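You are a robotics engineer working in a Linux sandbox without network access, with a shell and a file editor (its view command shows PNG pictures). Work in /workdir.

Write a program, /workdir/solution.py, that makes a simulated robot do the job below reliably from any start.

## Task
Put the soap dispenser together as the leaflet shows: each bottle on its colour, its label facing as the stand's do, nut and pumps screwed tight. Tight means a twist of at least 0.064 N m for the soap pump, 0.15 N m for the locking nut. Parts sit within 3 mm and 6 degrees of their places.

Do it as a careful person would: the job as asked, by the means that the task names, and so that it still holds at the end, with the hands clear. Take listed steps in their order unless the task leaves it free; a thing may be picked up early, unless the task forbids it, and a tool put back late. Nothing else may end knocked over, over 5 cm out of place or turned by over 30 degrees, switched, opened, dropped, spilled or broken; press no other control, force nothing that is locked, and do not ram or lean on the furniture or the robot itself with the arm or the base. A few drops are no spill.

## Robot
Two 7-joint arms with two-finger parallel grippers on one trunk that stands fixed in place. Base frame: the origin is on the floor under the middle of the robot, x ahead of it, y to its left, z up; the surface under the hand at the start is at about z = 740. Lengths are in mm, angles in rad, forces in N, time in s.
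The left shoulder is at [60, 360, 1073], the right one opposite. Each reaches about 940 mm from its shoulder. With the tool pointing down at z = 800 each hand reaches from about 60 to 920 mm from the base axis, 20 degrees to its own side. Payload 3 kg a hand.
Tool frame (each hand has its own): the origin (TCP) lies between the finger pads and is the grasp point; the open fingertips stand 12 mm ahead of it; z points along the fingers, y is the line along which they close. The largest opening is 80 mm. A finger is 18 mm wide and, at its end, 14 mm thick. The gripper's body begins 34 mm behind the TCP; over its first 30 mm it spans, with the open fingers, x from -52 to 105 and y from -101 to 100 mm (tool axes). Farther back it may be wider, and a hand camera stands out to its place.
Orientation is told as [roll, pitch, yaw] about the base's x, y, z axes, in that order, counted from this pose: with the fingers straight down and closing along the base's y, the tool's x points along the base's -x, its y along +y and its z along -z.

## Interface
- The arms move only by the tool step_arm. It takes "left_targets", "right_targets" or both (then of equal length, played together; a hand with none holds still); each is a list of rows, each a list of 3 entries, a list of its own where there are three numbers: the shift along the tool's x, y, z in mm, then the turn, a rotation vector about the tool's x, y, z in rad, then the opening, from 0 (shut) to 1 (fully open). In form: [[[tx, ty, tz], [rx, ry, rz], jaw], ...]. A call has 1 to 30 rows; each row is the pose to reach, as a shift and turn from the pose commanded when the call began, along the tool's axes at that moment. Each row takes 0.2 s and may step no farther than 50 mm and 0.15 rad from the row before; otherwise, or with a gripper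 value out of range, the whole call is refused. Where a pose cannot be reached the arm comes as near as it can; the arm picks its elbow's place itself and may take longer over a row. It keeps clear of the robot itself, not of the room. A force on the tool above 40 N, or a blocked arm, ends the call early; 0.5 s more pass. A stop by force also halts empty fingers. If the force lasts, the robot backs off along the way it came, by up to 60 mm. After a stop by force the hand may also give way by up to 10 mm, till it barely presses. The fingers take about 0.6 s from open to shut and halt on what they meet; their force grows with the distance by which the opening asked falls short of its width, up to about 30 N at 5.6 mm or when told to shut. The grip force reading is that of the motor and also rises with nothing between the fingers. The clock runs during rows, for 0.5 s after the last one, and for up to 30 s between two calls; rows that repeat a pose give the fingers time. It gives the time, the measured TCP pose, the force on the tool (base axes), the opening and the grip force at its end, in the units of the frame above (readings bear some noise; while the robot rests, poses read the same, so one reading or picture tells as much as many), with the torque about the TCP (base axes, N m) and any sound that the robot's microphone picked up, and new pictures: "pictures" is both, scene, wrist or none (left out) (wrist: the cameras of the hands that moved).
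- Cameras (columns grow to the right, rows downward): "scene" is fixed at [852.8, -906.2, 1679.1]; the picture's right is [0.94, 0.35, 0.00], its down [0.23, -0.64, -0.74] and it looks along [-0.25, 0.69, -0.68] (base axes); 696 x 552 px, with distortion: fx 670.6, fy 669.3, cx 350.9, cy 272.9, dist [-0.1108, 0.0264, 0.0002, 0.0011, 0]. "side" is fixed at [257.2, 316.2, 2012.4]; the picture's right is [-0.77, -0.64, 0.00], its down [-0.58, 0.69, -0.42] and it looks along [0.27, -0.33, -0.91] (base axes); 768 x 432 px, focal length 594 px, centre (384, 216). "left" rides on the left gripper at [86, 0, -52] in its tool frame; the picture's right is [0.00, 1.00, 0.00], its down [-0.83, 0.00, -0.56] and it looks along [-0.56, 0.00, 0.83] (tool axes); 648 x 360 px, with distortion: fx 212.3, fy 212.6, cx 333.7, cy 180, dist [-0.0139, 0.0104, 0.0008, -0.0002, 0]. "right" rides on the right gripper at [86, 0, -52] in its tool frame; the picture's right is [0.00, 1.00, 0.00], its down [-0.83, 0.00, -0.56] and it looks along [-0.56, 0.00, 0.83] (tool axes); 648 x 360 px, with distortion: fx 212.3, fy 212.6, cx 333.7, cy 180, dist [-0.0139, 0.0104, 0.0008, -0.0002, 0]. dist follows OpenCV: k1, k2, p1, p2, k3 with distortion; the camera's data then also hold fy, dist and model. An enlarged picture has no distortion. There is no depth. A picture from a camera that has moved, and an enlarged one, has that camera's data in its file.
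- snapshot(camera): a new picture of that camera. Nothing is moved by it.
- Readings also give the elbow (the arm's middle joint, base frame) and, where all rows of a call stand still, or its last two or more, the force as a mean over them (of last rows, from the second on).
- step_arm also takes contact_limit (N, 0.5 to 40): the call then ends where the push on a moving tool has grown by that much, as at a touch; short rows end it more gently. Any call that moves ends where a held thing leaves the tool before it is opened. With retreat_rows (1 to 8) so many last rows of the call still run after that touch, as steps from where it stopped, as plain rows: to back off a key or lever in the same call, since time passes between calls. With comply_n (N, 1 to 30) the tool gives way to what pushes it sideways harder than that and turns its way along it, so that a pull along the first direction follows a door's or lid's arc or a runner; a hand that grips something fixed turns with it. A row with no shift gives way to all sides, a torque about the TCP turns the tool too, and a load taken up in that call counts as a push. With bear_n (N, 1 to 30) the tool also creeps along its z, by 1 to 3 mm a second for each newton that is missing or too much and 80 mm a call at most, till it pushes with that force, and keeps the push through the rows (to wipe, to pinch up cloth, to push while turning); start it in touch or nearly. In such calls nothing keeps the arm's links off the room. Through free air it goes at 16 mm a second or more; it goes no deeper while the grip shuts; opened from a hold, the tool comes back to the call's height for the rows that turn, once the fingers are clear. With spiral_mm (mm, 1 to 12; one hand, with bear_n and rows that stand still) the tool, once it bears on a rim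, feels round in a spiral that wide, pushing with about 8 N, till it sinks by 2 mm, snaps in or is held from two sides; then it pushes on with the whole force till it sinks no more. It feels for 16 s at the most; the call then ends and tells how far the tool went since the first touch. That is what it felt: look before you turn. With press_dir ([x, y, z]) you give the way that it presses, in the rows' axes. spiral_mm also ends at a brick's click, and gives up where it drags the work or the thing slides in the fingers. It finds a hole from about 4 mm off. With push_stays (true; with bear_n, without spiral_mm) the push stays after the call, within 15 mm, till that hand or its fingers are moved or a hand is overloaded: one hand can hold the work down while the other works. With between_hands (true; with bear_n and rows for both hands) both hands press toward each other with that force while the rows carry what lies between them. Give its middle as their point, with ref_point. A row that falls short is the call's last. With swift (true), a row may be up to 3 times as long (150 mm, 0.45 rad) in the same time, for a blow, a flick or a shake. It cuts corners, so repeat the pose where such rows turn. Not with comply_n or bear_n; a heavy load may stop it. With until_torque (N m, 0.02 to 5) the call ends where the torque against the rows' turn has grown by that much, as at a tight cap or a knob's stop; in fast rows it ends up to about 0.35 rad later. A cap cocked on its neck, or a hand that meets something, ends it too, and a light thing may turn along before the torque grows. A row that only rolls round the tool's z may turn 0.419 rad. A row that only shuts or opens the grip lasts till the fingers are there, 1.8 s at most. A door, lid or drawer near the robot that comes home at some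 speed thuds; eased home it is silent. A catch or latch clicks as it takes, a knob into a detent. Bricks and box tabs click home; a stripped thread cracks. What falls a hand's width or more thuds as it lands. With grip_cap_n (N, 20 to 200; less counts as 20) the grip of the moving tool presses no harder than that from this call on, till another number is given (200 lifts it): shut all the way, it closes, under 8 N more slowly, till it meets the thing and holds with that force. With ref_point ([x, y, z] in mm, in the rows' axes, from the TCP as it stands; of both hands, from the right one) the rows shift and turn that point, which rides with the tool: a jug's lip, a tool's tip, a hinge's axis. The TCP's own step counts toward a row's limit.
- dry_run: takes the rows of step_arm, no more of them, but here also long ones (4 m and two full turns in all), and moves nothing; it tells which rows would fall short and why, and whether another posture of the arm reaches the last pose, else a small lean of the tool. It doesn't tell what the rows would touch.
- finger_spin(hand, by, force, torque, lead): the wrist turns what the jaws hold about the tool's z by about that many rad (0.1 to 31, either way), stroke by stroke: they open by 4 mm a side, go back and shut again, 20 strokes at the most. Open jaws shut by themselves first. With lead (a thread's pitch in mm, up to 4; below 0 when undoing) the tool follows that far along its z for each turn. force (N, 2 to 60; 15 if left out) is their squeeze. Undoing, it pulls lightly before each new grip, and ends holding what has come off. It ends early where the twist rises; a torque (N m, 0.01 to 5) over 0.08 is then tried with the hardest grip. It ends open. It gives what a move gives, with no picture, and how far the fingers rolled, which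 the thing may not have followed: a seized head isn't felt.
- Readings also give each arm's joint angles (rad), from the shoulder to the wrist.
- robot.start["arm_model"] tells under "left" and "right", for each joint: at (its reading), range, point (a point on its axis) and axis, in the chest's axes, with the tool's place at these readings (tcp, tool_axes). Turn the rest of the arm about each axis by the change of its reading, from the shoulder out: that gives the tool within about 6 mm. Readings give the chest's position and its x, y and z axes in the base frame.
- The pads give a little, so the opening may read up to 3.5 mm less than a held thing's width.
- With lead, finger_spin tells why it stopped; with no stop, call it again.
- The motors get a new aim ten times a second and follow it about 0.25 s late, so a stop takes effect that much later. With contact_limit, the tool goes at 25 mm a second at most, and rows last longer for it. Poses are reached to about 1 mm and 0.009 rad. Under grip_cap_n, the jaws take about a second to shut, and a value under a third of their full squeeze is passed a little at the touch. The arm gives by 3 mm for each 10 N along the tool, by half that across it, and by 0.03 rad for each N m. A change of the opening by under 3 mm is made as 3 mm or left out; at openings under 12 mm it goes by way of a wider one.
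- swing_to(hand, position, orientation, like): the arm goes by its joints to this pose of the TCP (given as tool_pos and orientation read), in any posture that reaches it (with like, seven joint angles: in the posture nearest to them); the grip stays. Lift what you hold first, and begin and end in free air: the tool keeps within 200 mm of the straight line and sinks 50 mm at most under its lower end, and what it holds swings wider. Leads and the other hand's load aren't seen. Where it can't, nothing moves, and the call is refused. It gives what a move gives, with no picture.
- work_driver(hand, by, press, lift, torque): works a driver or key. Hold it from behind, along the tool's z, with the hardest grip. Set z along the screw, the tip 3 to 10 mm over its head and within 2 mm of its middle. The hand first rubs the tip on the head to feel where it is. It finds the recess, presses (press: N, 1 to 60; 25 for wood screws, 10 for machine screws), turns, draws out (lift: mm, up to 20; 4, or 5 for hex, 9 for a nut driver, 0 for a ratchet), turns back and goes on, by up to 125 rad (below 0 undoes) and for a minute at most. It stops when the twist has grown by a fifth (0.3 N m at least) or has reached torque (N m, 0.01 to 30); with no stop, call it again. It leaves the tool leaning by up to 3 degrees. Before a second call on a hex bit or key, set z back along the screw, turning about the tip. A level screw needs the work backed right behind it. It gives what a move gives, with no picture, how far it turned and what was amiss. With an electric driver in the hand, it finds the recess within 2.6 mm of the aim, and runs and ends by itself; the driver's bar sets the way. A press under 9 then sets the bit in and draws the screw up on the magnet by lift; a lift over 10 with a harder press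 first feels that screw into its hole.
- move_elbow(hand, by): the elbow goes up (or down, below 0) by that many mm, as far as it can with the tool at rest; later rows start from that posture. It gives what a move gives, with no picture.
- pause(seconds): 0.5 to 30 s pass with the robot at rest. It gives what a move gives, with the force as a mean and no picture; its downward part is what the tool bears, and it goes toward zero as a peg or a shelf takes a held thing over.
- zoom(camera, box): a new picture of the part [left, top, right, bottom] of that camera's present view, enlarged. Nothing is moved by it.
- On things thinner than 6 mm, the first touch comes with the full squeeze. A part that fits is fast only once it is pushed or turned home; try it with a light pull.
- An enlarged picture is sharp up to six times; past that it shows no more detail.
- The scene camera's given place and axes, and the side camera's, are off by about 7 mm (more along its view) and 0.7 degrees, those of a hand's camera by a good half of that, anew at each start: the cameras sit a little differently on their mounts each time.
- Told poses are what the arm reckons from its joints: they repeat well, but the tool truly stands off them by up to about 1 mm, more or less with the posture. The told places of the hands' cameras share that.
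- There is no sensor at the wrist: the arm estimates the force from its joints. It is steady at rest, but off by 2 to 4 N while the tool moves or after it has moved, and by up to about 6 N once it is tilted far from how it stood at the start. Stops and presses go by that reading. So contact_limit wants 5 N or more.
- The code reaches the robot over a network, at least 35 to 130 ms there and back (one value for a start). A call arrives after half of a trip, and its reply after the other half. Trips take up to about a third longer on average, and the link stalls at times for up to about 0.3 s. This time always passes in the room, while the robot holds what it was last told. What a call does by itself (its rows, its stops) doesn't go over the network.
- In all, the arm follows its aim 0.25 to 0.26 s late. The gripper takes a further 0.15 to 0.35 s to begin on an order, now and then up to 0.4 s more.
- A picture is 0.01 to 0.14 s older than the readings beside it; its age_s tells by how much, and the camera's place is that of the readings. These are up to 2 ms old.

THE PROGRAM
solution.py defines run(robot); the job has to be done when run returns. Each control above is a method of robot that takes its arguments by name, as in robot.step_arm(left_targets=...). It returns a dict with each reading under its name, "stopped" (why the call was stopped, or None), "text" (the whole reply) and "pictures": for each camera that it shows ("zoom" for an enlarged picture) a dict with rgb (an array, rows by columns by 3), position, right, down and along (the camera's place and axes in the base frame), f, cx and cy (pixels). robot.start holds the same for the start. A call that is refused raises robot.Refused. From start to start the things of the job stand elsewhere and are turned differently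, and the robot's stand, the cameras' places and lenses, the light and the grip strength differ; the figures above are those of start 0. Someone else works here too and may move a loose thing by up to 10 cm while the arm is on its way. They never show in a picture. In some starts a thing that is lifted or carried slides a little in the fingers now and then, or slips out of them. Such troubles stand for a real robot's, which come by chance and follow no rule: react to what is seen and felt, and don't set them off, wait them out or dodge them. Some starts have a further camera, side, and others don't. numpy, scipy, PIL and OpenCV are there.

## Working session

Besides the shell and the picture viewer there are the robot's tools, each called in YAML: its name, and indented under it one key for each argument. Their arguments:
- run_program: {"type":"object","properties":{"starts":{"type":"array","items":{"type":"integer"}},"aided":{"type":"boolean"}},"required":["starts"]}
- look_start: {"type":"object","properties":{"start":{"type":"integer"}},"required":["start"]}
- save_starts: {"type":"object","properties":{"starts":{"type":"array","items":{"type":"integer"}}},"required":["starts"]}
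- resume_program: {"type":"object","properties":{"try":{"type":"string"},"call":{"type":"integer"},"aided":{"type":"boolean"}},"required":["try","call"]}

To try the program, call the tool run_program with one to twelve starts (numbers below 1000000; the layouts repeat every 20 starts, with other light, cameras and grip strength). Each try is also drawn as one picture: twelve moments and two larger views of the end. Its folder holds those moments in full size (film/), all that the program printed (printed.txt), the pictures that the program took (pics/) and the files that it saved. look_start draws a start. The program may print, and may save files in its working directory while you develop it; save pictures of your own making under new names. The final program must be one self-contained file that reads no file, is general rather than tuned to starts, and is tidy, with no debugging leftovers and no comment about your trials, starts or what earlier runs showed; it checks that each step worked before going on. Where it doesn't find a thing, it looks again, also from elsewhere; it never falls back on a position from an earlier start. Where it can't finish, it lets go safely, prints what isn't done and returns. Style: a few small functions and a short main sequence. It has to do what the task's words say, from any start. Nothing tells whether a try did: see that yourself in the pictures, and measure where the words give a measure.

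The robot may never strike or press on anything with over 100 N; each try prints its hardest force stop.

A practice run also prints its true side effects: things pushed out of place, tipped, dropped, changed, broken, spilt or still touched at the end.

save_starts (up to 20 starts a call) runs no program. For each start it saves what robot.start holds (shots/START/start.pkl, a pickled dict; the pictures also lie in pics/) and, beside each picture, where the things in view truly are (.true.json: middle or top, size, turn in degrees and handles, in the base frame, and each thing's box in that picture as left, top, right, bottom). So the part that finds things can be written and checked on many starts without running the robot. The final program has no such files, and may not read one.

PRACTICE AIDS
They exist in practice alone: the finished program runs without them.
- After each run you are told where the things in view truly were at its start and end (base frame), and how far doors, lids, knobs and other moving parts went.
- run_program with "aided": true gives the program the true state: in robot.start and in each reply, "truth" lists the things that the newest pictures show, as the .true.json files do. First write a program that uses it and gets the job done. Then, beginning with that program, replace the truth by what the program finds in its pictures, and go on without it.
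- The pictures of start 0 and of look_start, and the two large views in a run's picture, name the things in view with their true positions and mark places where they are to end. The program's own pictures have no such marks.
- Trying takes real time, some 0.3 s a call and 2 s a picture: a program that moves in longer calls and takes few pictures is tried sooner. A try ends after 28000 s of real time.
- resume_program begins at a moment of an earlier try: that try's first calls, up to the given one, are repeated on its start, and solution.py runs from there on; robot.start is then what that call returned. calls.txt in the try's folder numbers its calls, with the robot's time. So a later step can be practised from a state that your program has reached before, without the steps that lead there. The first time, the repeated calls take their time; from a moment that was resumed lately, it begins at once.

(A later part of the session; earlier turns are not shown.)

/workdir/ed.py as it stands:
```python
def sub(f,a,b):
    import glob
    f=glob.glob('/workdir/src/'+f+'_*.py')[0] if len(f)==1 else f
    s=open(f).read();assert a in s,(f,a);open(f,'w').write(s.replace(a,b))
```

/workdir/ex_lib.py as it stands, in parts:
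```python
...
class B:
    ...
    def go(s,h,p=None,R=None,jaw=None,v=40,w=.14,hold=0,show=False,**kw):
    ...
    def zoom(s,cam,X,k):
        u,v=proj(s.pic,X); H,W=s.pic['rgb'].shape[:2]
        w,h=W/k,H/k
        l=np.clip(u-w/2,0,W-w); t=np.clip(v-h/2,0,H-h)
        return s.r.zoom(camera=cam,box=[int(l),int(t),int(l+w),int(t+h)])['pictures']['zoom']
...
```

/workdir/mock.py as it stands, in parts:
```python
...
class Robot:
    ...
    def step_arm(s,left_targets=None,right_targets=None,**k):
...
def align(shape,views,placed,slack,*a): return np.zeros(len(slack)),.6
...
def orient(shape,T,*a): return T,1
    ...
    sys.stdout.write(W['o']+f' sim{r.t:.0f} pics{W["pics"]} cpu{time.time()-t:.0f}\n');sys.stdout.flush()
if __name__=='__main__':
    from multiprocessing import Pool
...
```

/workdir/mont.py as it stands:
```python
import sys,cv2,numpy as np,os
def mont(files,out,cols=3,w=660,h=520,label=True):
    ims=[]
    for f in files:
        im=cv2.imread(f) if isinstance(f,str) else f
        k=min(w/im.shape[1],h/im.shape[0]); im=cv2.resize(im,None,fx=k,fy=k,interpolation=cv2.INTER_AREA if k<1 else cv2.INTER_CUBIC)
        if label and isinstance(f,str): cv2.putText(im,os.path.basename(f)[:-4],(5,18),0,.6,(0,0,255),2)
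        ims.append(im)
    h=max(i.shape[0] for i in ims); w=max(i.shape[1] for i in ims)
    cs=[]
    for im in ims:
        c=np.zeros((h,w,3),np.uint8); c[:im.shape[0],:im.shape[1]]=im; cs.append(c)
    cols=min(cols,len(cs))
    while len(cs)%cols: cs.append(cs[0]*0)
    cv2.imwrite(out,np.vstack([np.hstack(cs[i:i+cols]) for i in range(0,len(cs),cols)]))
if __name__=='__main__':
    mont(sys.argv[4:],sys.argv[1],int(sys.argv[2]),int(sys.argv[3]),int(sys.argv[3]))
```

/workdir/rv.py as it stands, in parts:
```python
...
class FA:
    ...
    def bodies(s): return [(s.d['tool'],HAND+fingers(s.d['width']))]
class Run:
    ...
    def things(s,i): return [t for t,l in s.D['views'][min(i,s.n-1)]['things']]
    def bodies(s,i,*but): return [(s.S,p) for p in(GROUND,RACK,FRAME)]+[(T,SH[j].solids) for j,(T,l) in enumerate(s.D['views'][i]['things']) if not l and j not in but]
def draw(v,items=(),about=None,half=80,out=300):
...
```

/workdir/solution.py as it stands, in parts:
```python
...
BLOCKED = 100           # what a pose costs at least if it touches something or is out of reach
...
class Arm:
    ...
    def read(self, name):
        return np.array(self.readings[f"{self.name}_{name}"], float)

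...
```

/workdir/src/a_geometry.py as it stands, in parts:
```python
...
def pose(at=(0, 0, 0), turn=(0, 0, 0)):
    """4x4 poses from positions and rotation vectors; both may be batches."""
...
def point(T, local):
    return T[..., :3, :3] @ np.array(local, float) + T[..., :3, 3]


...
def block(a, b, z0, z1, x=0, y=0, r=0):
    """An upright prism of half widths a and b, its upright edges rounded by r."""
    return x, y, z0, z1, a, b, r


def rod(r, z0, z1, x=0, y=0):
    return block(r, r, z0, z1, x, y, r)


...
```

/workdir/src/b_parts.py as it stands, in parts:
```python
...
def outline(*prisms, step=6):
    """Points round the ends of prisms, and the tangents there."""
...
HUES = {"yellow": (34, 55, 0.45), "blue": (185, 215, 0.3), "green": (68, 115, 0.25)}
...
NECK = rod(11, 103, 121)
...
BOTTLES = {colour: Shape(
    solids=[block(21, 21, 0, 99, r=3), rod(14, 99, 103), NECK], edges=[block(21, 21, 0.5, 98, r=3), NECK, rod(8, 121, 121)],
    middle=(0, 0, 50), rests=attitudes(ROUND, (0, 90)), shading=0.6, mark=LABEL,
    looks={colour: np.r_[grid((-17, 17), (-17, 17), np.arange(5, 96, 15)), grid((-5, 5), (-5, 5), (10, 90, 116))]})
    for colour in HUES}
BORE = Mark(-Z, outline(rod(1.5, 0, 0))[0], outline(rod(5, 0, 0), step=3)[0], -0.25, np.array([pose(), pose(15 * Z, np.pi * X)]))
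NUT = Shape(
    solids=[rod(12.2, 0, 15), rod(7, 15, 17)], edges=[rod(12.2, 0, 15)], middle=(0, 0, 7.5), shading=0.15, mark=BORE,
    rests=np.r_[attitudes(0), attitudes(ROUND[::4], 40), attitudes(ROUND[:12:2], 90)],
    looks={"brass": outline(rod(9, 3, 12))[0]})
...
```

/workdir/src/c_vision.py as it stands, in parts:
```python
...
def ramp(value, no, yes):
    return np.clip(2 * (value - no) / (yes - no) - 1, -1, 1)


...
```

```bash
cd /workdir && tail -n 3 runs/010_start9/calls.txt runs/011_start9/calls.txt runs/012_start9/calls.txt; cut -c1-170 runs/010_start9/printed.txt | tail -n 45; cat ex_lib.py; sed -n '/^def run/,$p' runs/010_start9/solution.py
```

```text
==> runs/010_start9/calls.txt <==
28 41.8 s step_arm
29 48.1 s swing_to
30 48.2 s snapshot

==> runs/011_start9/calls.txt <==
74 100.2 s snapshot
75 101.7 s step_arm
76 101.8 s snapshot

==> runs/012_start9/calls.txt <==
141 146.9 s snapshot
142 159.0 s finger_spin
143 159.0 s snapshot
[[ 1.18  0.28 -1.05  2.67 -0.16 -0.04 -2.4 ]] [0.23791328] [0.36496308]
down 25.0 [544.0, -319.4, 758.1] [0.0, 0.44, 2.759] F [0.1, 1.1, -2.7] T [0.0, -0.22, -0.14] w 48.0 []
grip 26.0 [543.9, -319.4, 758.3] [0.0, 0.44, 2.759] F [-0.8, 0.8, -2.4] T [0.01, -0.28, -0.13] w 28.8 []
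[[ 0.73  0.53 -0.19  2.19  0.02 -0.58  0.1 ]] [-1.] [-1.]
    [([657.0, -334.0, 753.0], -105.0, 90), ([655.0, 1.0, 958.0], -180.0, 1), ([780.0, 120.0, 756.0], 8.0, 86)]
on 38.5 [652.1, -3.6, 883.5] [0.006, -1.138, 0.496] F [1.0, 0.8, -1.7] T [0.03, -0.11, -0.04] w 28.8 ["stopped in row 8 (right hand): the force on the tool changed by as 
    [([657.0, -334.0, 753.0], -105.0, 90), ([655.0, 1.0, 856.0], -180.0, 0), ([780.0, 120.0, 756.0], 8.0, 86)]
    [([657.0, -334.0, 753.0], -105.0, 90), ([656.0, 2.0, 856.0], -180.0, 0), ([780.0, 120.0, 756.0], 8.0, 87)]
[[ 0.5   0.55  0.05  1.57 -0.03  1.02 -2.54]] [1.08006837] [1.07014601]
top 48.1 [654.6, -2.1, 960.3] [0.003, 0.002, 3.102] F [-0.4, -0.1, -1.4] T [0.13, -0.12, -0.03] w 55.8 []
import numpy as np, cv2, pickle, time
from scipy.spatial.transform import Rotation as Rot
R0=np.diag([-1.,1,-1])
def Rrpy(o): return Rot.from_euler('xyz',o).as_matrix()@R0
def rpy(R): return Rot.from_matrix(R@R0.T).as_euler('xyz')
def proj(p,X):
    d=np.array(X,float)-p['position']; z=d@p['along']
    x,y=d@p['right']/z,d@p['down']/z
    k=p.get('dist',np.zeros(5)); r=x*x+y*y; s=1+k[0]*r+k[1]*r*r
    return p['cx']+p['f']*x*s,p['cy']+p['f']*y*s
class B:
    def __init__(s,robot):
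        s.r=robot; s.last=robot.start; s.jaw={'left':1,'right':1}
    def pose(s,h): return np.array(s.last[h+'_tool_pos']),Rrpy(s.last[h+'_orientation'])
    def go(s,h,p=None,R=None,jaw=None,v=40,w=.14,hold=0,show=False,**kw):
        p0,Ra=s.pose(h)
        p=p0 if p is None else np.array(p,float); R=Ra if R is None else R
        if jaw is not None: s.jaw[h]=jaw
        d=Ra.T@(p-p0); rv=Rot.from_matrix(Ra.T@R).as_rotvec()
        n=int(max(1,np.ceil(np.linalg.norm(d)/v),np.ceil(np.linalg.norm(rv)/w)))
        m=min(n,30-hold)
        rows=[[(d*i/n).tolist(),(rv*i/n).tolist(),s.jaw[h]] for i in range(1,m+1)]
        rows+=[rows[-1]]*hold
        s.last=s.r.step_arm(**{h+'_targets':rows},**kw)
        if show or "out of reach" in s.last['text']: print(s.brief(h))
        if m<n and not s.last['stopped']: return s.go(h,p,R,jaw,v,w,hold,show,**kw)
        return s.last
    def brief(s,h):
        o='left' if h=='right' else 'right'
        return ' | '.join(l for l in s.last['text'].split('\n') if not l.startswith((o,'chest',h+'_elbow')))
    def snap(s,h):
        s.pic=s.r.snapshot(camera=h)['pictures'][h]; return s.pic
    def zoom(s,cam,X,k):
        u,v=proj(s.pic,X); H,W=s.pic['rgb'].shape[:2]
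        w,h=W/k,H/k
        l=np.clip(u-w/2,0,W-w); t=np.clip(v-h/2,0,H-h)
        return s.r.zoom(camera=cam,box=[int(l),int(t),int(l+w),int(t+h)])['pictures']['zoom']
    def aim(s,h,X,dist,az,el):
        "camera at dist from X, looking at azimuth az, el below the horizon"
        R=Rrpy([0,-(np.radians(55.9)-el),az])
        al=R@np.array([-.56,0,.83]); c=np.array(X)-al*dist
        s.go(h,c-R@np.array([86,0,-52.]),R); return s.snap(h)
    def say(b,t,h):
        r=b.last; extra=[l[:230] for l in r['text'].split('\n') if not l.startswith(('left_','right_','chest','time')) and 'joints allow' not in l]
        print(t,r['time_s'],r[h+'_tool_pos'],r[h+'_orientation'],'F',r[h+'_contact_force'],'T',r[h+'_torque'],'w',r[h+'_grip_width'],extra)
    def yaw(b,h,p,a):
        b.last=b.r.swing_to(hand=h,position=list(p),orientation=[0,0,np.radians(a)],like=[.3,0,0,2.2,0,1,.3+np.radians(a)*(1 if h=='left' else -1)])
    def truth(b,name,cam='side'):
        print('   ',[(t['centre'],t['yaw'],t['tilt']) for t in b.r.snapshot(camera=cam)['truth'] if name in t['name']])
def run(robot):
    b=B(robot); h='left'
    ch=Chain(robot.start['arm_model']['right'],pose(robot.start['chest position']))
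    def swing(p,R,low):
        T=np.eye(4);T[:3,:3]=R;T[:3,3]=low;q,m=ch.solve(T[None]);T[:3,3]=p;q,m2=ch.follow(q,T[None]);print(q.round(2),m,m2)
        b.last=robot.swing_to(hand=h,position=list(p),orientation=list(rpy(R)),like=q[0].tolist())
    b.yaw(h,(697,239,990),-30); b.go(h,[697,239,841],jaw=.7,v=30); b.go(h,jaw=0)
    b.go(h,[697,239,990]); b.go(h,[655,-2,990],Rrpy([0,0,-np.pi/2])); b.go(h,[655,-2,875],v=30)
    b.go(h,[655,-2,845],v=5,contact_limit=8)
    b.go(h,jaw=.75); b.go(h,[655,-2,990]); b.go(h,[450,400,1100])
    h='right'; a=unit(np.array([-.927,.375,0])); c=np.array([544.2,-320,757.]); th=np.radians(25)
    z=-a*np.sin(th)-Z*np.cos(th); x=Z*np.sin(th)-a*np.cos(th); R=np.c_[x,np.cross(z,x),z]; c=c-z*1.4
    swing(c+120*Z,R,c)
    b.go(h,c+15*Z,R,jaw=.6,v=30);b.go(h,c,R,v=5,contact_limit=8); b.say('down',h); b.snap(h); b.go(h,jaw=0); b.say('grip',h)
    b.go(h,c+200*Z); b.snap(h)
    R=Rrpy([0,th-np.pi/2,.5]); z=R[:,2]; n=unit(z*[1,1,0])
    t=np.array([655,-2,0])-3.3*n
    swing(t+985*Z,R,t+880*Z); b.snap(h); b.truth('pump',h)
    b.go(h,t+900*Z,R,v=15); b.snap(h); b.go(h,t+870*Z,R,v=3,contact_limit=6); b.say('on',h); b.truth('pump',h)
    b.go(h,jaw=.7); b.truth('pump',h); b.go(h,t+890*Z-50*z); b.go(h,t+960*Z-50*z); swing(np.array([655,-2,960]),Rrpy([0,0,3.1]),[655,-2,890]); b.snap(h);b.say('top',h)
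```

```bash
cd /workdir && cat ex_lib.py - > solution.py <<'EOF'
def run(robot):
    b=B(robot); h='right'; b.jaw[h]=.58
    def tr():
        t=robot.zoom(camera=h,box=[200,0,460,300])['truth']
        return [(x['centre'][2],x['yaw']) for x in t if abs(x['centre'][0]-655)<8 and abs(x['centre'][1])<9 and ('pump' in x['name'] or 'bottle' in x['name'])]
    def roll(a,jaw=0,dz=0,st=.41,**k):
        n=int(abs(a)/st)+1
        b.last=robot.step_arm(right_targets=[[[0,0,dz*i/n],[0,0,a*i/n],jaw] for i in range(1,n+1)],**k); b.jaw[h]=jaw
        return b.last['right_torque'][2]
    def st(t): r=b.last; print(t,'z',r['right_tool_pos'][2],'j',r['right_joint angles'][6],'Fz',r['right_contact_force'][2],'T',r['right_torque'][2],'w',r['right_grip_width'],(r['stopped'] or '')[:20],[l for l in r['text'].split('\n') if 'sound' in l or 'heard' in l],tr())
    roll(4.5,.58); b.go(h,[655,-2,888],v=15); b.go(h,jaw=0,grip_cap_n=20); st('grip')
    for i in range(4): roll(-.39); st('ccw')
    roll(-1.5,until_torque=.2); st('ccw fast')
    roll(0,dz=-4); st('up'); roll(0,dz=4); st('down')
    for i in range(6):
        roll(np.pi,dz=1.5*(i<4),until_torque=.3); st('cw')
        if b.last['stopped']: break
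        roll(0,.55); roll(-np.pi,.55); roll(0)
    roll(0,.55); st('open'); roll(-1.5,.55); t0=roll(0); st('regrip')
    print([roll(.03) for i in range(14)]); st('tight'); roll(0,.55); st('open')
    roll(0); st('regrip'); print([roll(-.015) for i in range(14)]); st('loose')
EOF
```

```text
(no output)
```

resume_program:
  try: "010_start9"
  call: 29
  aided: true

```text
start 9: the program ran to its end; ended at 124 s after 79 calls; force stops 0; side effects: wj pump is still touched; picture: runs/016_start9/film.png
truly, at the start (base frame, mm): yellow dispenser bottle middle [388.0, 152.0, 761.0], turned 104.0 degrees; blue dispenser bottle middle [670.0, 309.0, 811.0], turned 50.0 degrees; green dispenser bottle middle [697.0, 239.0, 811.0], turned -30.0 degrees; locking bar middle [535.0, 60.0, 758.0], turned -90.0 degrees; soap pump middle [657.0, -334.0, 753.0], turned -105.0 degrees; soap pump middle [569.0, -330.0, 753.0], turned -112.0 degrees; soap pump middle [780.0, 121.0, 756.0], turned 7.0 degrees; locking nut middle [464.0, -166.0, 752.0], turned -84.0 degrees; dispenser work board middle [625.0, 60.0, 784.0], turned -90.0 degrees; dispenser stand middle [655.0, 60.0, 813.0], turned -90.0 degrees
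truly, at the end (base frame, mm): yellow dispenser bottle middle [388.0, 152.0, 761.0], turned 104.0 degrees; blue dispenser bottle middle [670.0, 309.0, 811.0], turned 50.0 degrees; green dispenser bottle middle [655.0, -2.0, 822.0], turned -88.0 degrees; locking bar middle [535.0, 60.0, 758.0], turned -90.0 degrees; soap pump middle [657.0, -334.0, 753.0], turned -105.0 degrees; soap pump middle [654.0, 1.0, 850.0], turned -170.0 degrees; soap pump middle [780.0, 120.0, 758.0], turned 13.0 degrees; locking nut middle [464.0, -166.0, 752.0], turned -84.0 degrees; dispenser work board middle [625.0, 60.0, 784.0], turned -90.0 degrees; dispenser stand middle [655.0, 60.0, 813.0], turned -90.0 degrees; soap dispenser leaflet middle [895.0, 60.0, 873.0], turned -90.0 degrees; showerhead work board middle [785.0, -236.0, 540.0], turned -90.0 degrees
grip z 888.3 j 1.653 Fz 0.7 T 0.07 w 29.1  [] [(821.0, -90.0), (856.0, -180.0)]
ccw z 888.2 j 1.304 Fz -0.9 T -0.32 w 29.4  [] [(822.0, -88.0), (856.0, -175.0)]
ccw z 888.1 j 0.949 Fz -0.1 T 0.0 w 29.1  [] [(822.0, -88.0), (856.0, -175.0)]
ccw z 887.9 j 0.593 Fz -1.4 T -0.2 w 29.7  [] [(822.0, -88.0), (856.0, -175.0)]
ccw z 887.7 j 0.223 Fz -0.8 T -0.3 w 28.8  [] [(822.0, -88.0), (856.0, -175.0)]
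ccw fast z 887.5 j -0.328 Fz -0.5 T -0.09 w 29.4 stopped in row 3 (ri [] [(822.0, -91.0), (856.0, 176.0)]
up z 891.5 j -0.326 Fz -2.6 T -0.17 w 29.4  [] [(826.0, -91.0), (860.0, 176.0)]
down z 887.5 j -0.328 Fz -1.6 T -0.13 w 29.4  [] [(822.0, -91.0), (856.0, 176.0)]
cw z 886.3 j 2.073 Fz -2.3 T -0.01 w 29.4  [] [(822.0, -90.0), (855.0, 10.0)]
cw z 885.2 j 2.072 Fz -0.1 T -0.11 w 29.4  [] [(822.0, -90.0), (854.0, -170.0)]
cw z 883.2 j 2.075 Fz 0.3 T -0.04 w 29.4  [] [(822.0, -90.0), (852.0, 10.0)]
cw z 882.2 j 2.073 Fz -0.6 T -0.01 w 29.4  [] [(822.0, -92.0), (850.0, -169.0)]
cw z 881.8 j -0.482 Fz -2.2 T -0.03 w 29.4 stopped in row 3 (ri [] [(822.0, -88.0), (850.0, -169.0)]
open z 881.8 j -0.475 Fz -2.3 T -0.01 w 44.4  [] [(821.0, -89.0), (850.0, -170.0)]
regrip z 881.8 j -1.974 Fz -1.7 T -0.08 w 29.1  [] [(822.0, -89.0), (850.0, -170.0)]
[-0.06, -0.06, 0.09, 0.16, 0.16, 0.19, 0.25, 0.47, 0.42, 0.38, 0.27, 0.26, 0.19, 0.2]
tight z 881.7 j -1.559 Fz -1.4 T 0.2 w 29.4  [] [(821.0, -92.0), (850.0, 178.0)]
open z 881.7 j -1.55 Fz -1.2 T -0.02 w 43.5  [] [(821.0, -92.0), (850.0, 178.0)]
regrip z 881.7 j -1.55 Fz -1.2 T -0.03 w 29.7  [] [(821.0, -92.0), (850.0, 178.0)]
[0.03, -0.02, -0.01, -0.05, -0.05, -0.14, -0.14, -0.14, -0.16, -0.2, -0.17, -0.18, -0.18, -0.21]
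loose z 881.8 j -1.754 Fz -0.7 T -0.21 w 29.4  [] [(822.0, -88.0), (850.0, -170.0)]
```

```bash
cd /workdir && tail -n 2 runs/016_start9/calls.txt && python3 - <<'EOF'
s=open('solution.py').read()
i=s.index("    roll(4.5,.58)")
open('ex_head.py','w').write(s[:i])
s=s[:i]+'''    def seq(a,n,jaw=0):
        o=[]
        for i in range(n):
            T=roll(a,jaw); t=tr(); o.append(f"{T:.2f}"+(f"/{t[0][1]+90:.0f}/{(t[1][1]-t[0][1]+270)%360-180:.0f}" if not jaw else ''))
        print(a,*o)
    seq(-.03,14); seq(.03,30); roll(0,.55); st('open'); seq(.03,10,.55); seq(-.03,10,.55); roll(0); st('grip'); seq(-.02,16)
'''
open('solution.py','w').write(s)
EOF
```

```text
107 123.9 s step_arm
108 123.9 s zoom
```

resume_program:
  try: "016_start9"
  call: 108
  aided: true

```text
start 9: the program ran to its end; ended at 195 s after 164 calls; force stops 0; side effects: wj pump is still touched; picture: runs/017_start9/film.png
truly, at the start (base frame, mm): yellow dispenser bottle middle [388.0, 152.0, 761.0], turned 104.0 degrees; blue dispenser bottle middle [670.0, 309.0, 811.0], turned 50.0 degrees; green dispenser bottle middle [697.0, 239.0, 811.0], turned -30.0 degrees; locking bar middle [535.0, 60.0, 758.0], turned -90.0 degrees; soap pump middle [657.0, -334.0, 753.0], turned -105.0 degrees; soap pump middle [569.0, -330.0, 753.0], turned -112.0 degrees; soap pump middle [780.0, 121.0, 756.0], turned 7.0 degrees; locking nut middle [464.0, -166.0, 752.0], turned -84.0 degrees; dispenser work board middle [625.0, 60.0, 784.0], turned -90.0 degrees; dispenser stand middle [655.0, 60.0, 813.0], turned -90.0 degrees
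truly, at the end (base frame, mm): yellow dispenser bottle middle [388.0, 152.0, 761.0], turned 104.0 degrees; blue dispenser bottle middle [670.0, 309.0, 811.0], turned 50.0 degrees; green dispenser bottle middle [655.0, -2.0, 822.0], turned -88.0 degrees; locking bar middle [535.0, 60.0, 758.0], turned -90.0 degrees; soap pump middle [657.0, -334.0, 753.0], turned -105.0 degrees; soap pump middle [654.0, 1.0, 850.0], turned -164.0 degrees; soap pump middle [781.0, 120.0, 758.0], turned 12.0 degrees; locking nut middle [464.0, -166.0, 752.0], turned -84.0 degrees; dispenser work board middle [625.0, 60.0, 784.0], turned -90.0 degrees; dispenser stand middle [655.0, 60.0, 813.0], turned -90.0 degrees; soap dispenser leaflet middle [895.0, 60.0, 873.0], turned -90.0 degrees; showerhead work board middle [785.0, -236.0, 540.0], turned -90.0 degrees
-0.03 -0.21/2/10 -0.22/2/11 -0.23/2/13 -0.18/2/15 -0.16/2/16 -0.14/2/18 -0.11/2/20 -0.09/2/22 -0.08/2/23 -0.06/2/25 -0.05/2/27 -0.14/2/28 -0.15/2/30 -0.12/2/32
0.03 -0.10/1/31 -0.05/-1/32 -0.04/-2/31 -0.05/-2/29 -0.03/-2/28 -0.07/-2/26 -0.06/-2/24 -0.06/-2/22 -0.01/-2/21 0.02/-2/19 0.02/-2/18 0.00/-2/16 0.00/-2/14 -0.01/-2/12 -0.01/-2/10 0.00/-2/9 0.00/-2/7 -0.01/-2/5 0.03/-2/4 0.01/-2/2 0.06/-2/0 0.10/-2/0 0.05/-2/0 0.08/-2/0 0.12/-2/0 0.11/-2/0 0.12/-2/0 0.14/-2/0 0.19/-2/0 0.30/-2/0
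open z 881.6 j -1.281 Fz -1.6 T 0.02 w 43.8  [] [(821.0, -92.0), (850.0, 178.0)]
0.03 0.04 0.01 -0.04 -0.03 0.04 0.07 0.04 0.03 0.01 -0.01
-0.03 -0.04 -0.01 0.01 -0.03 -0.05 -0.05 -0.03 -0.05 0.00 -0.01
grip z 881.4 j -1.281 Fz 1.4 T -0.01 w 28.8  [] [(822.0, -92.0), (850.0, 178.0)]
-0.02 -0.06/-1/0 -0.01/0/0 0.00/1/0 -0.09/2/0 -0.11/2/1 -0.09/2/2 -0.10/2/4 -0.05/2/4 -0.08/2/6 -0.10/2/7 -0.10/2/8 -0.09/2/9 -0.09/2/10 -0.10/2/12 -0.08/2/13 -0.08/2/14
```

```bash
cd /workdir
cat ex_head.py - > solution.py <<'EOF'
    roll(4.5,.58); b.go(h,[655,-2,888],v=15); b.go(h,jaw=0,grip_cap_n=20); st('grip')
    roll(-.2,dz=-3,st=.05); st('ccw up'); roll(-.15,dz=-5,st=.05); st('ccw up'); roll(0,dz=8); st('down')
    b.last=robot.finger_spin(hand=h,by=-3,lead=-3); st('spin'); print(b.last['text'][:400].split('\n')[0], b.last['text'][-300:])
    roll(0,dz=-8); st('up')
EOF
```

```text
(no output)
```

resume_program:
  try: "010_start9"
  call: 29
  aided: true

```text
start 9: the program ran to its end; ended at 77 s after 14 calls; force stops 0; side effects: wj pump is still touched; picture: runs/018_start9/film.png
truly, at the start (base frame, mm): yellow dispenser bottle middle [388.0, 152.0, 761.0], turned 104.0 degrees; blue dispenser bottle middle [670.0, 309.0, 811.0], turned 50.0 degrees; green dispenser bottle middle [697.0, 239.0, 811.0], turned -30.0 degrees; locking bar middle [535.0, 60.0, 758.0], turned -90.0 degrees; soap pump middle [657.0, -334.0, 753.0], turned -105.0 degrees; soap pump middle [569.0, -330.0, 753.0], turned -112.0 degrees; soap pump middle [780.0, 121.0, 756.0], turned 7.0 degrees; locking nut middle [464.0, -166.0, 752.0], turned -84.0 degrees; dispenser work board middle [625.0, 60.0, 784.0], turned -90.0 degrees; dispenser stand middle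 [655.0, 60.0, 813.0], turned -90.0 degrees
truly, at the end (base frame, mm): yellow dispenser bottle middle [388.0, 152.0, 761.0], turned 104.0 degrees; blue dispenser bottle middle [670.0, 309.0, 811.0], turned 50.0 degrees; green dispenser bottle middle [655.0, -2.0, 835.0], turned -88.0 degrees; locking bar middle [535.0, 60.0, 758.0], turned -90.0 degrees; soap pump middle [657.0, -334.0, 753.0], turned -105.0 degrees; soap pump middle [654.0, 2.0, 869.0], turned -164.0 degrees; soap pump middle [780.0, 120.0, 758.0], turned 13.0 degrees; locking nut middle [464.0, -166.0, 752.0], turned -84.0 degrees; dispenser stand middle [655.0, 60.0, 813.0], turned -90.0 degrees; dispenser work board middle [625.0, 60.0, 784.0], turned -90.0 degrees; soap dispenser leaflet middle [895.0, 60.0, 873.0], turned -90.0 degrees; showerhead work board middle [785.0, -236.0, 540.0], turned -90.0 degrees
grip z 887.7 j 1.653 Fz 0.2 T 0.09 w 29.1  [] [(822.0, -90.0), (856.0, -180.0)]
ccw up z 889.5 j 1.475 Fz -1.3 T -0.03 w 28.8  [] [(821.0, -90.0), (858.0, -174.0)]
ccw up z 896.1 j 1.335 Fz -1.9 T -0.06 w 28.8  [] [(821.0, -90.0), (864.0, -166.0)]
down z 888.3 j 1.333 Fz -1.6 T -0.12 w 28.8  [] [(822.0, -90.0), (856.0, -166.0)]
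spin z 892.9 j -1.374 Fz -1.9 T -0.03 w 29.4 it has come off its  [] [(826.0, -88.0), (861.0, -164.0)]
time_s: 75.8 : 34.2
right_joint angles: [0.513, 0.646, 0.033, 1.6, -0.019, 0.897, -1.374]
right_elbow: [282.0, -231.9, 1275.9]
chest position: [0.0, 0.0, 1072.9]
chest axes: [[1.0, 0.0, 0.0], [0.0, 1.0, 0.0], [0.0, 0.0, 1.0]]
fingers rolled: -3.002
strokes: 3
stopped: it has come off its thread and is still held
up z 901.6 j -1.374 Fz -0.8 T -0.02 w 29.4  [] [(835.0, -88.0), (869.0, -164.0)]
```

```bash
cd /workdir
python3 - <<'EOF'
from ed import sub
sub('b','NECK = rod(11, 103, 121)','NECK = rod(11, 100, 121)')
sub('b','solids=[block(21, 21, 0, 99, r=3), rod(14, 99, 103), NECK]','solids=[block(21, 21, 0, 99, r=3), NECK]')
sub('b','outline(rod(5, 0, 0), step=3)[0], -0.25','outline(rod(5, 0, 0), rod(8, 0, 0), step=3)[0], -0.2')
sub('c','''                    inner, outer = (np.log(sign * (sign * rgb).min(1) + 8).mean() for rgb in samples)
                    weight = squarely * (0.3 if view.wide else 1)
                    total, count = total + weight * ramp(inner - outer, 0, mark.paler), count + weight''','''                    inner, outer = (np.log(sign * (sign * rgb).min(1) + 8) for rgb in samples)
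                    contrast, weight = inner.mean() - outer.mean() - sign * outer.std(), squarely * (0.3 if view.wide else 1)
                    total, count = total + weight * ramp(contrast, 0, mark.paler), count + weight''')
EOF
for r in 015_start0 015_start6 015_start7; do grep -E 'inhand|refit.*nut' runs/$r/log.txt | tr -s ' ' | sed 's/\[ /[/g; s/ \]/]/g; s/locking //; s/ bottle//' | cut -c1-150; done
```

```text
131 inhand yellow v 65 share 0.67 [-1.7 0.1 -0.6 -0.6 0.6 0.2] [654.1 23.4 986.1] tilt1 yaw-0 TRUE [654.0, 21.0, 996.0] y-90 t1
136 inhand yellow v 66 share 0.68 [-0.1 -0.3 -0.1 -0.1 0.1 -0.3] [654.4 21.8 855.7] tilt0 yaw0 TRUE [654.0, 20.0, 866.0] y-90 t1
170 inhand blue v 71 share 0.64 [-0.4 0.1 0.7 -1.5 -0.1 0.5] [375. -101.5 985.] tilt1 yaw-59 TRUE [375.0, -101.0, 994.0] y-147 t2
200 inhand blue v 76 share 0.65 [0.2 0.1 0.9 -0.4 -0.7 0.1] [655.4 -40.1 984.] tilt1 yaw0 TRUE [655.0, -38.0, 994.0] y-90 t1
205 inhand blue v 77 share 0.63 [-0.7 0.1 -0. 0.1 -1. 0.2] [654.7 -41.9 855.9] tilt1 yaw-0 TRUE [655.0, -39.0, 866.0] y-90 t1
232 inhand green v 82 share 0.61 [0.6 -0.1 -0.4 -0.7 -0.5 0.3] [654.8 -102. 985.6] tilt1 yaw-0 TRUE [655.0, -100.0, 996.0] y-90 t1
237 inhand green v 83 share 0.63 [-0.5 0.2 -0.4 0. -0.4 0.1] [655.3 -103.3 856.2] tilt0 yaw0 TRUE [655.0, -101.0, 866.0] y-90 t1
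316 inhand bar v 101 share 0.72 [1.5 -0.5 -0. 0. 0. -0.5] [414.3 -98.1 949.8] tilt0 yaw0 TRUE [402.0, -98.0, 941.0] y-90 t0
404 inhand bar v 119 share 0.74 [-0.2 0.1 -0.2 -0.4 0.1 0.] [641.2 -39.8 950.] tilt0 yaw180 TRUE [654.0, -40.0, 942.0] y-90 t1
407 inhand bar v 120 share 0.73 [0.3 -0. -0.3 -0.3 0. -0.1] [642.3 -40.3 909.3] tilt0 yaw180 TRUE [655.0, -40.0, 901.0] y-90 t1
422 refit close_in nut v [123] share 0.61 [460.6 -271.5 749.9] tilt1 yaw9 d[-0.4 -0.2 1.2] r[0.4 -6.6 0.6] TRUE [461.0, -271.0, 748.0] y126 t0
426 refit close_in nut v [123, 124] share 0.67 [461.1 -271.4 748.] tilt2 yaw9 d[0.5 0.1 -2.] r[0.2 -0.9 0.] TRUE [461.0, -271.0, 748.0] y126 t0
437 inhand nut v 125 share 0.63 [-1.7 0.4 0.8 -0.5 1.6 0.] [656. -156.5 941.3] tilt2 yaw45 TRUE [655.0, -158.0, 943.0] y163 t2
440 inhand nut v 126 share 0.58 [-0.2 -0.2 0.5 -0.1 0.5 0.] [654.7 -158.2 923.] tilt1 yaw45 TRUE [654.0, -159.0, 925.0] y163 t0
450 refit withdraw nut v [127, 128] share 0.69 [655. -157.7 877.2] tilt2 yaw46 d[-0.5 -0.4 0.3] r[1.5 1.1 1.4] TRUE [655.0, -158.0, 879.0] y161 t0
455 refit close_in nut v [129] share 0.65 [654.8 -157.9 877.6] tilt2 yaw45 d[-0.3 -0.2 0.4] r[-0.4 -2. -1.8] TRUE [655.0, -158.0, 879.0] y161 t0
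456 refit close_in nut v [129, 130] share 0.71 [654.8 -157.9 877.7] tilt1 yaw43 d[0.1 -0. 0.1] r[-0.5 0. -1.7] TRUE [655.0, -158.0, 879.0] y161 t0
548 refit withdraw nut v [131, 132] share 0.68 [653.8 -158.1 872.7] tilt179 yaw42 d[-1. -0.2 -5.] r[-0.8 -0.3 -0.5] TRUE [655.0, -158.0, 873.0] y156 t
650 inhand pump v 160 share 0.59 [-1. -0. -0.7 0. 0. 0.] [494.3 -440. 953.8] tilt90 yaw-145 TRUE [513.0, -461.0, 951.0] y-143 t91
684 inhand pump v 165 share 0.73 [-0.1 0.1 -0.4 0.5 -1.5 -0.8] [413.7 100.2 952.5] tilt89 yaw-32 TRUE [397.0, 79.0, 950.0] y149 t89
86 inhand yellow v 45 share 0.7 [-1.4 -0.5 -0.5 0.3 0.5 -0.1] [656. 72.7 985.5] tilt1 yaw-0 TRUE [656.0, 71.0, 996.0] y-90 t0
90 inhand yellow v 46 share 0.7 [-0.1 0.2 0.3 -0.1 0.1 -0.1] [654.5 71.3 855.8] tilt0 yaw-0 TRUE [654.0, 70.0, 866.0] y-90 t1
173 inhand blue v 63 share 0.57 [-2. 0.1 0.6 0.4 -0.6 -0.3] [516.1 409.7 983.2] tilt1 yaw-60 TRUE [516.0, 410.0, 995.0] y121 t1
360 inhand blue v 135 share 0.73 [-1.9 0.1 0.7 0.2 -0.6 0.1] [635.8 408.3 957.] tilt89 yaw34 TRUE [638.0, 401.0, 956.0] y16 t89
394 inhand blue v 140 share 0.64 [0.1 0.1 0.1 -1.2 -0.5 0.5] [636.6 449.6 985.4] tilt1 yaw91 TRUE [637.0, 450.0, 994.0] y2 t1
428 inhand blue v 145 share 0.64 [-1.3 0.1 -0.7 -0.1 0.5 -0.1] [655.1 8.5 985.7] tilt1 yaw-0 TRUE [655.0, 10.0, 995.0] y-90 t0
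433 inhand blue v 146 share 0.61 [-1.2 -0.2 0.1 0. -0.4 0.2] [654.3 8.8 856.7] tilt1 yaw-0 TRUE [654.0, 12.0, 866.0] y-90 t1
462 inhand green v 151 share 0.59 [0.4 0.1 -0.9 -0.1 -0.4 0.1] [654.6 -52.5 985.5] tilt0 yaw-1 TRUE [655.0, -50.0, 995.0] y-90 t1
466 inhand green v 152 share 0.56 [-0.8 0.1 0.1 0.1 -0.9 0.2] [655.4 -53.2 856.1] tilt1 yaw-0 TRUE [655.0, -50.0, 866.0] y-90 t1
496 inhand bar v 157 share 0.66 [0.1 0.2 -0.7 0.2 -0.2 -0.] [668.4 10. 950.6] tilt0 yaw-0 TRUE [655.0, 10.0, 941.0] y-90 t1
499 inhand bar v 158 share 0.68 [0. 0.1 -0.1 0.4 -0.2 0.] [667.4 9.5 909.5] tilt1 yaw-0 TRUE [654.0, 10.0, 901.0] y-90 t0
526 refit close_in nut v [161] share 0.62 [463.9 -95.5 753.] tilt34 yaw-139 d[-0.6 0.6 -0.1] r[2. 1.9 4.3] TRUE [464.0, -96.0, 754.0] y-170 t34
530 refit close_in nut v [161, 162] share 0.66 [463.8 -95.7 753.] tilt34 yaw-137 d[-0.1 -0.2 -0.1] r[-0.7 0.3 1.5] TRUE [464.0, -96.0, 754.0] y-170 t3
540 inhand nut v 163 share 0.58 [-0.2 -0. 0.4 0.1 0.5 -0.] [654.9 -108.4 942.1] tilt0 yaw-90 TRUE [656.0, -107.0, 943.0] y-118 t0
541 inhand nut v 164 share 0.53 [-0.2 0. -0. 0. 0.4 -0.] [655. -108.4 923.2] tilt0 yaw-90 TRUE [656.0, -107.0, 924.0] y-118 t1
552 refit withdraw nut v [165, 166] share 0.64 [654.4 -108.4 878.3] tilt0 yaw-93 d[0.1 0.3 0.3] r[0.6 0.3 -3.3] TRUE [655.0, -108.0, 879.0] y-117 t0
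562 refit close_in nut v [167] share 0.65 [654.5 -108.2 878.4] tilt1 yaw-91 d[0.1 0.2 0.2] r[-1. -1.5 2.2] TRUE [655.0, -108.0, 879.0] y-117 t0
564 refit close_in nut v [167, 168] share 0.71 [654.5 -108.2 878.4] tilt2 yaw-88 d[-0. 0. 0.] r[-0.2 -0.2 2.9] TRUE [655.0, -108.0, 879.0] y-117 t0
650 refit withdraw nut v [169, 170] share 0.73 [654.6 -109. 873.5] tilt178 yaw-90 d[0.1 -0.8 -4.9] r[-0.7 2.6 -2.3] TRUE [655.0, -108.0, 873.0] y-123 
669 inhand pump v 173 share 0.67 [-1.2 -0.2 -0.4 -0.1 2.4 0.2] [654.8 71.9 1026.7] tilt2 yaw-150 TRUE [657.0, 75.0, 997.0] y128 t2
672 inhand pump v 174 share 0.68 [-0.2 0. 0.2 -0. -0.1 -0.] [655.4 71.5 987.7] tilt0 yaw-150 TRUE [658.0, 74.0, 958.0] y128 t1
819 inhand pump v 194 share 0.66 [-0.6 -0.3 1. -0.1 -1.2 0.2] [655.6 10.6 1018.7] tilt1 yaw-120 TRUE [658.0, 14.0, 992.0] y152 t1
822 inhand pump v 195 share 0.66 [-1.8 0. 0.1 -0.2 0.1 0.2] [654.4 9.1 985.4] tilt0 yaw-120 TRUE [658.0, 13.0, 959.0] y148 t1
931 inhand pump v 204 share 0.65 [-1.4 -0.1 1.6 -0. 7.5 0.] [656.1 -52.7 1025.2] tilt7 yaw-120 TRUE [654.0, -49.0, 996.0] y143 t7
934 inhand pump v 205 share 0.68 [1.9 -0.1 -0.7 -0. 1. 0.] [654. -52.2 986.8] tilt1 yaw-120 TRUE [657.0, -49.0, 959.0] y143 t0
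94 inhand yellow v 45 share 0.68 [-0.8 0.3 0.2 -1.1 1.2 0.2] [706.7 171.6 984.9] tilt2 yaw-0 TRUE [706.0, 174.0, 994.0] y-90 t1
98 inhand yellow v 46 share 0.68 [0.1 0. -0.2 0.1 0. -0.] [704.9 172.3 856.6] tilt0 yaw0 TRUE [705.0, 175.0, 866.0] y-90 t1
126 inhand blue v 51 share 0.65 [-1.5 -0.4 -1.1 0.2 -0.1 0.1] [704.7 108.3 985.5] tilt0 yaw-0 TRUE [704.0, 111.0, 995.0] y-90 t1
130 inhand blue v 52 share 0.49 [-0.2 1. -0.1 0.1 -1.8 0.] [706.6 108.3 855.9] tilt2 yaw0 TRUE [706.0, 113.0, 865.0] y-90 t1
166 inhand green v 57 share 0.61 [-1.7 0.3 -0.5 -0.9 0.6 0.3] [706.3 46.8 985.3] tilt1 yaw-0 TRUE [706.0, 49.0, 995.0] y-90 t1
171 inhand green v 58 share 0.51 [0.3 -0.1 -0.1 0.1 0.1 -0.1] [704.9 48.4 855.7] tilt0 yaw0 TRUE [705.0, 51.0, 865.0] y-90 t1
200 inhand bar v 63 share 0.66 [0.4 0.4 -0.3 -0.2 0.3 0.] [719. 110.1 950.6] tilt0 yaw-0 TRUE [706.0, 110.0, 941.0] y-90 t0
203 inhand bar v 64 share 0.68 [-0.5 -0.2 0.2 0.2 -0.2 0.1] [718.5 110.1 909.2] tilt0 yaw0 TRUE [705.0, 111.0, 900.0] y-90 t1
220 refit close_in nut v [67] share 0.63 [790.8 13.6 759.8] tilt1 yaw14 d[0.2 0.7 1.1] r[-0.9 -0.2 0.1] TRUE [790.0, 13.0, 759.0] y-172 t0
224 refit close_in nut v [67, 68] share 0.67 [790.8 13.4 760.3] tilt0 yaw13 d[0. -0.2 0.5] r[-0.6 -0.6 -1.] TRUE [790.0, 13.0, 759.0] y-172 t0
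230 refit close_in nut v [69] share 0.63 [790.8 13.4 760.3] tilt1 yaw15 d[-0. 0. 0.] r[0.3 0.9 1.6] TRUE [790.0, 13.0, 759.0] y-172 t0
234 refit close_in nut v [69, 70] share 0.67 [790.8 13.3 760.5] tilt0 yaw15 d[-0. -0.1 0.2] r[-0.4 -1. 0.5] TRUE [790.0, 13.0, 759.0] y-172 t0
256 refit close_in nut v [71] share 0.63 [790.9 13. 760.] tilt1 yaw14 d[0.1 -0.3 -0.5] r[-0.5 0.6 -1.5] TRUE [790.0, 13.0, 759.0] y-172 t0
259 refit close_in nut v [71, 72] share 0.68 [790.6 13. 759.] tilt1 yaw12 d[-0.3 -0.1 -1.] r[0.5 -0.3 -2.1] TRUE [790.0, 13.0, 759.0] y-172 t0
271 inhand nut v 73 share 0.64 [-2.5 -0. 1. -0.3 2.7 -0.1] [463.7 229.5 941.4] tilt3 yaw30 TRUE [465.0, 231.0, 944.0] y-159 t4
286 refit withdraw nut v [74, 75] share 0.72 [467.3 231.1 747.8] tilt1 yaw29 d[1. 0.7 1.7] r[1.1 -0.7 -0.6] TRUE [467.0, 232.0, 748.0] y-159 t0
289 refit close_in nut v [76] share 0.65 [467.8 231.6 747.6] tilt1 yaw29 d[0.5 0.5 -0.2] r[-1.3 1.4 -0.7] TRUE [467.0, 232.0, 748.0] y-159 t0
292 refit close_in nut v [76, 77] share 0.69 [467.9 231.8 748.] tilt0 yaw28 d[0.1 0.2 0.4] r[0.2 -0.2 -0.5] TRUE [467.0, 232.0, 748.0] y-159 t0
303 inhand nut v 78 share 0.66 [-2.3 -0.1 2. 0.2 0.5 0.] [703.8 -6.8 940.7] tilt1 yaw-45 TRUE [705.0, -8.0, 943.0] y128 t0
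305 inhand nut v 79 share 0.63 [-0.5 0. 0.1 0.3 -0.3 0.] [705. -7.7 922.7] tilt0 yaw-45 TRUE [707.0, -9.0, 925.0] y128 t1
322 refit withdraw nut v [80, 81] share 0.7 [704.9 -7.8 877.3] tilt1 yaw-48 d[1.3 -0.6 0.9] r[0.7 -1.3 -2.8] TRUE [705.0, -8.0, 879.0] y127 t0
325 refit close_in nut v [82] share 0.62 [705.1 -8.1 877.8] tilt1 yaw-48 d[0.2 -0.3 0.5] r[-0.7 -0.2 -0.] TRUE [705.0, -8.0, 879.0] y127 t0
326 refit close_in nut v [82, 83] share 0.68 [705.2 -8.1 878.] tilt2 yaw-48 d[0.1 -0. 0.2] r[-0.1 -0.7 0.2] TRUE [705.0, -8.0, 879.0] y127 t0
429 refit withdraw nut v [84, 85] share 0.69 [705.4 -9.5 873.3] tilt0 yaw-50 d[0.2 -1.3 -4.7] r[0.3 2. -2.7] TRUE [705.0, -8.0, 873.0] y121 t0
433 refit close_in nut v [86] share 0.56 [705.6 -7.9 872.8] tilt1 yaw-50 d[0.2 1.6 -0.5] r[0.6 -0.9 -0.1] TRUE [705.0, -8.0, 873.0] y121 t0
435 refit close_in nut v [86, 87] share 0.58 [705.4 -8.2 872.5] tilt2 yaw-49 d[-0.1 -0.3 -0.3] r[-0.4 -0.9 1.] TRUE [705.0, -8.0, 873.0] y121 t0
484 refit withdraw nut v [88, 89] share 0.72 [705.3 -9.4 872.8] tilt180 yaw-52 d[-0.1 -1.2 0.3] r[0. 1.6 -2.9] TRUE [705.0, -8.0, 873.0] y121 t0
488 refit close_in nut v [90] share 0.55 [705.4 -8.4 872.6] tilt1 yaw-53 d[0.1 1. -0.2] r[0.4 -0.8 -0.9] TRUE [705.0, -8.0, 873.0] y121 t0
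489 refit close_in nut v [90, 91] share 0.6 [705.4 -8.4 872.5] tilt3 yaw-53 d[-0. -0. -0.1] r[-0.4 -1.4 -0.2] TRUE [705.0, -8.0, 873.0] y121 t0
540 refit withdraw nut v [92, 93] share 0.73 [704.9 -9.3 872.5] tilt179 yaw-55 d[-0.5 -0.9 -0.] r[-1. 1.5 -1.2] TRUE [704.0, -8.0, 873.0] y112 t0
544 refit close_in nut v [94] share 0.56 [704.8 -8.5 872.6] tilt2 yaw-53 d[-0.2 0.8 0.1] r[0.3 -0.5 1.8] TRUE [704.0, -8.0, 873.0] y112 t0
546 refit close_in nut v [94, 95] share 0.61 [704.8 -8.5 872.3] tilt3 yaw-50 d[0.1 0. -0.2] r[0.3 -1.1 2.8] TRUE [704.0, -8.0, 873.0] y112 t0
585 refit withdraw nut v [96, 97] share 0.6 [704.8 -8.6 872.3] tilt177 yaw-49 d[-0. -0.1 -0.1] r[-0.4 0.1 1.3] TRUE [704.0, -8.0, 873.0] y112 t0
```

```bash
cd /workdir && cat > t14.py <<'EOF'
from rv import *
V={'015_start0':[(65,2),(66,2),(76,3),(77,3),(82,4),(83,4)],'015_start6':[(45,2),(46,2),(145,3),(146,3),(151,4),(152,4)],'015_start7':[(45,2),(46,2),(51,3),(52,3),(57,4),(58,4)]}
data=[]
for r,l in V.items():
    R=Run(r)
    for i,j in l:
        v=R[i];t=[t for t in v.d['truth'] if list(HUES)[j-2] in t['name']][0];data.append((v,np.array(t['centre'])))
def ev(name,edges):
    sh=replace(BOTTLES['blue'],edges=edges);E=[]
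    for v,c in data:
        tool,held=v.d['tool'],v.d['load']
        st,share=align(sh,[v],lambda s,v:(tool@pose(s[...,:3],s[...,3:])@held,v.T),(1.5,.5,1.5,.01,.08,.01),(4,3,2,2,1.4,1,.7,.5,.4))
        T=tool@pose(st[:3],st[3:])@held;E.append([*(point(T,(0,0,60.2))-c)@tool[:3,:3],share])
    print(name,np.mean(E,0),np.std(E,0))
if __name__=='__main__':
  for a,top,r in((21,98,3),(21,100,3),(21,96,3),(21,98,1),(21,98,5),(21.4,98,3),(20.6,98,3)): ev((a,top,r),[block(a,a,.5,top,r=r),NECK,rod(8,121,121)])
  for n,i,t in((11,8,120),(10.5,8,121),(11.5,8,121)): ev((n,i,t),[block(21,21,.5,98,r=3),rod(n,100,t),rod(i,t,t)])
  ev('noneck',[block(21,21,.5,98,r=3)])
  N={'015_start0':[(123,124),(127,128),(129,130),(131,132)],'015_start6':[(161,162),(165,166),(167,168),(169,170)],'015_start7':[(67,68),(74,75),(80,81),(88,89),(92,93),(96,97)]}
  o=[]
  for r,l in N.items():
    R=Run(r)
    for p in l:
        T=R.things(p[1]+1)[5]
        if T[2,2]<0: T=T@BORE.turns[1]
        T2,s=orient(NUT,T,[R[i] for i in p],R.bodies(p[1],5));o.append(round(float(s*np.sign(T2[2,2])),2))
  print(o)
  cv2.imwrite('o.png',np.vstack([np.hstack([draw(v,[(BOTTLES['blue'],pose(c-60.2*Z))],out=640) for v,c in data[k:k+2]]) for k in(9,14)]))
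EOF
python3 t14.py
```

```text
(21, 98, 3) [-2.42  0.06 -0.45  0.64] [0.67 0.34 0.44 0.06]
(21, 100, 3) [-2.28  0.03 -0.34  0.58] [0.88 0.33 0.75 0.06]
(21, 96, 3) [-1.96  0.07 -1.84  0.56] [0.94 0.38 0.58 0.06]
(21, 98, 1) [-3.13  0.06 -0.24  0.64] [0.89 0.34 0.51 0.06]
(21, 98, 5) [-1.5   0.06 -0.59  0.61] [0.88 0.34 0.41 0.06]
(21.4, 98, 3) [-3.5   0.06  0.05  0.63] [0.75 0.36 0.46 0.06]
(20.6, 98, 3) [-1.34  0.05 -0.99  0.62] [0.68 0.33 0.46 0.07]
(11, 8, 120) [-2.29  0.04 -1.1   0.6 ] [0.66 0.35 0.55 0.06]
(10.5, 8, 121) [-2.2   0.06 -0.63  0.6 ] [0.66 0.35 0.46 0.06]
(11.5, 8, 121) [-2.73  0.07 -0.26  0.61] [0.64 0.35 0.45 0.06]
noneck [-2.41  0.07 -0.63  0.62] [0.53 0.35 0.49 0.08]
[0.0, 0.83, 0.84, 0.84, 0.0, 0.84, 0.84, 0.84, 0.85, 0.66, 0.57, 0.84, 0.84, 0.84]
```

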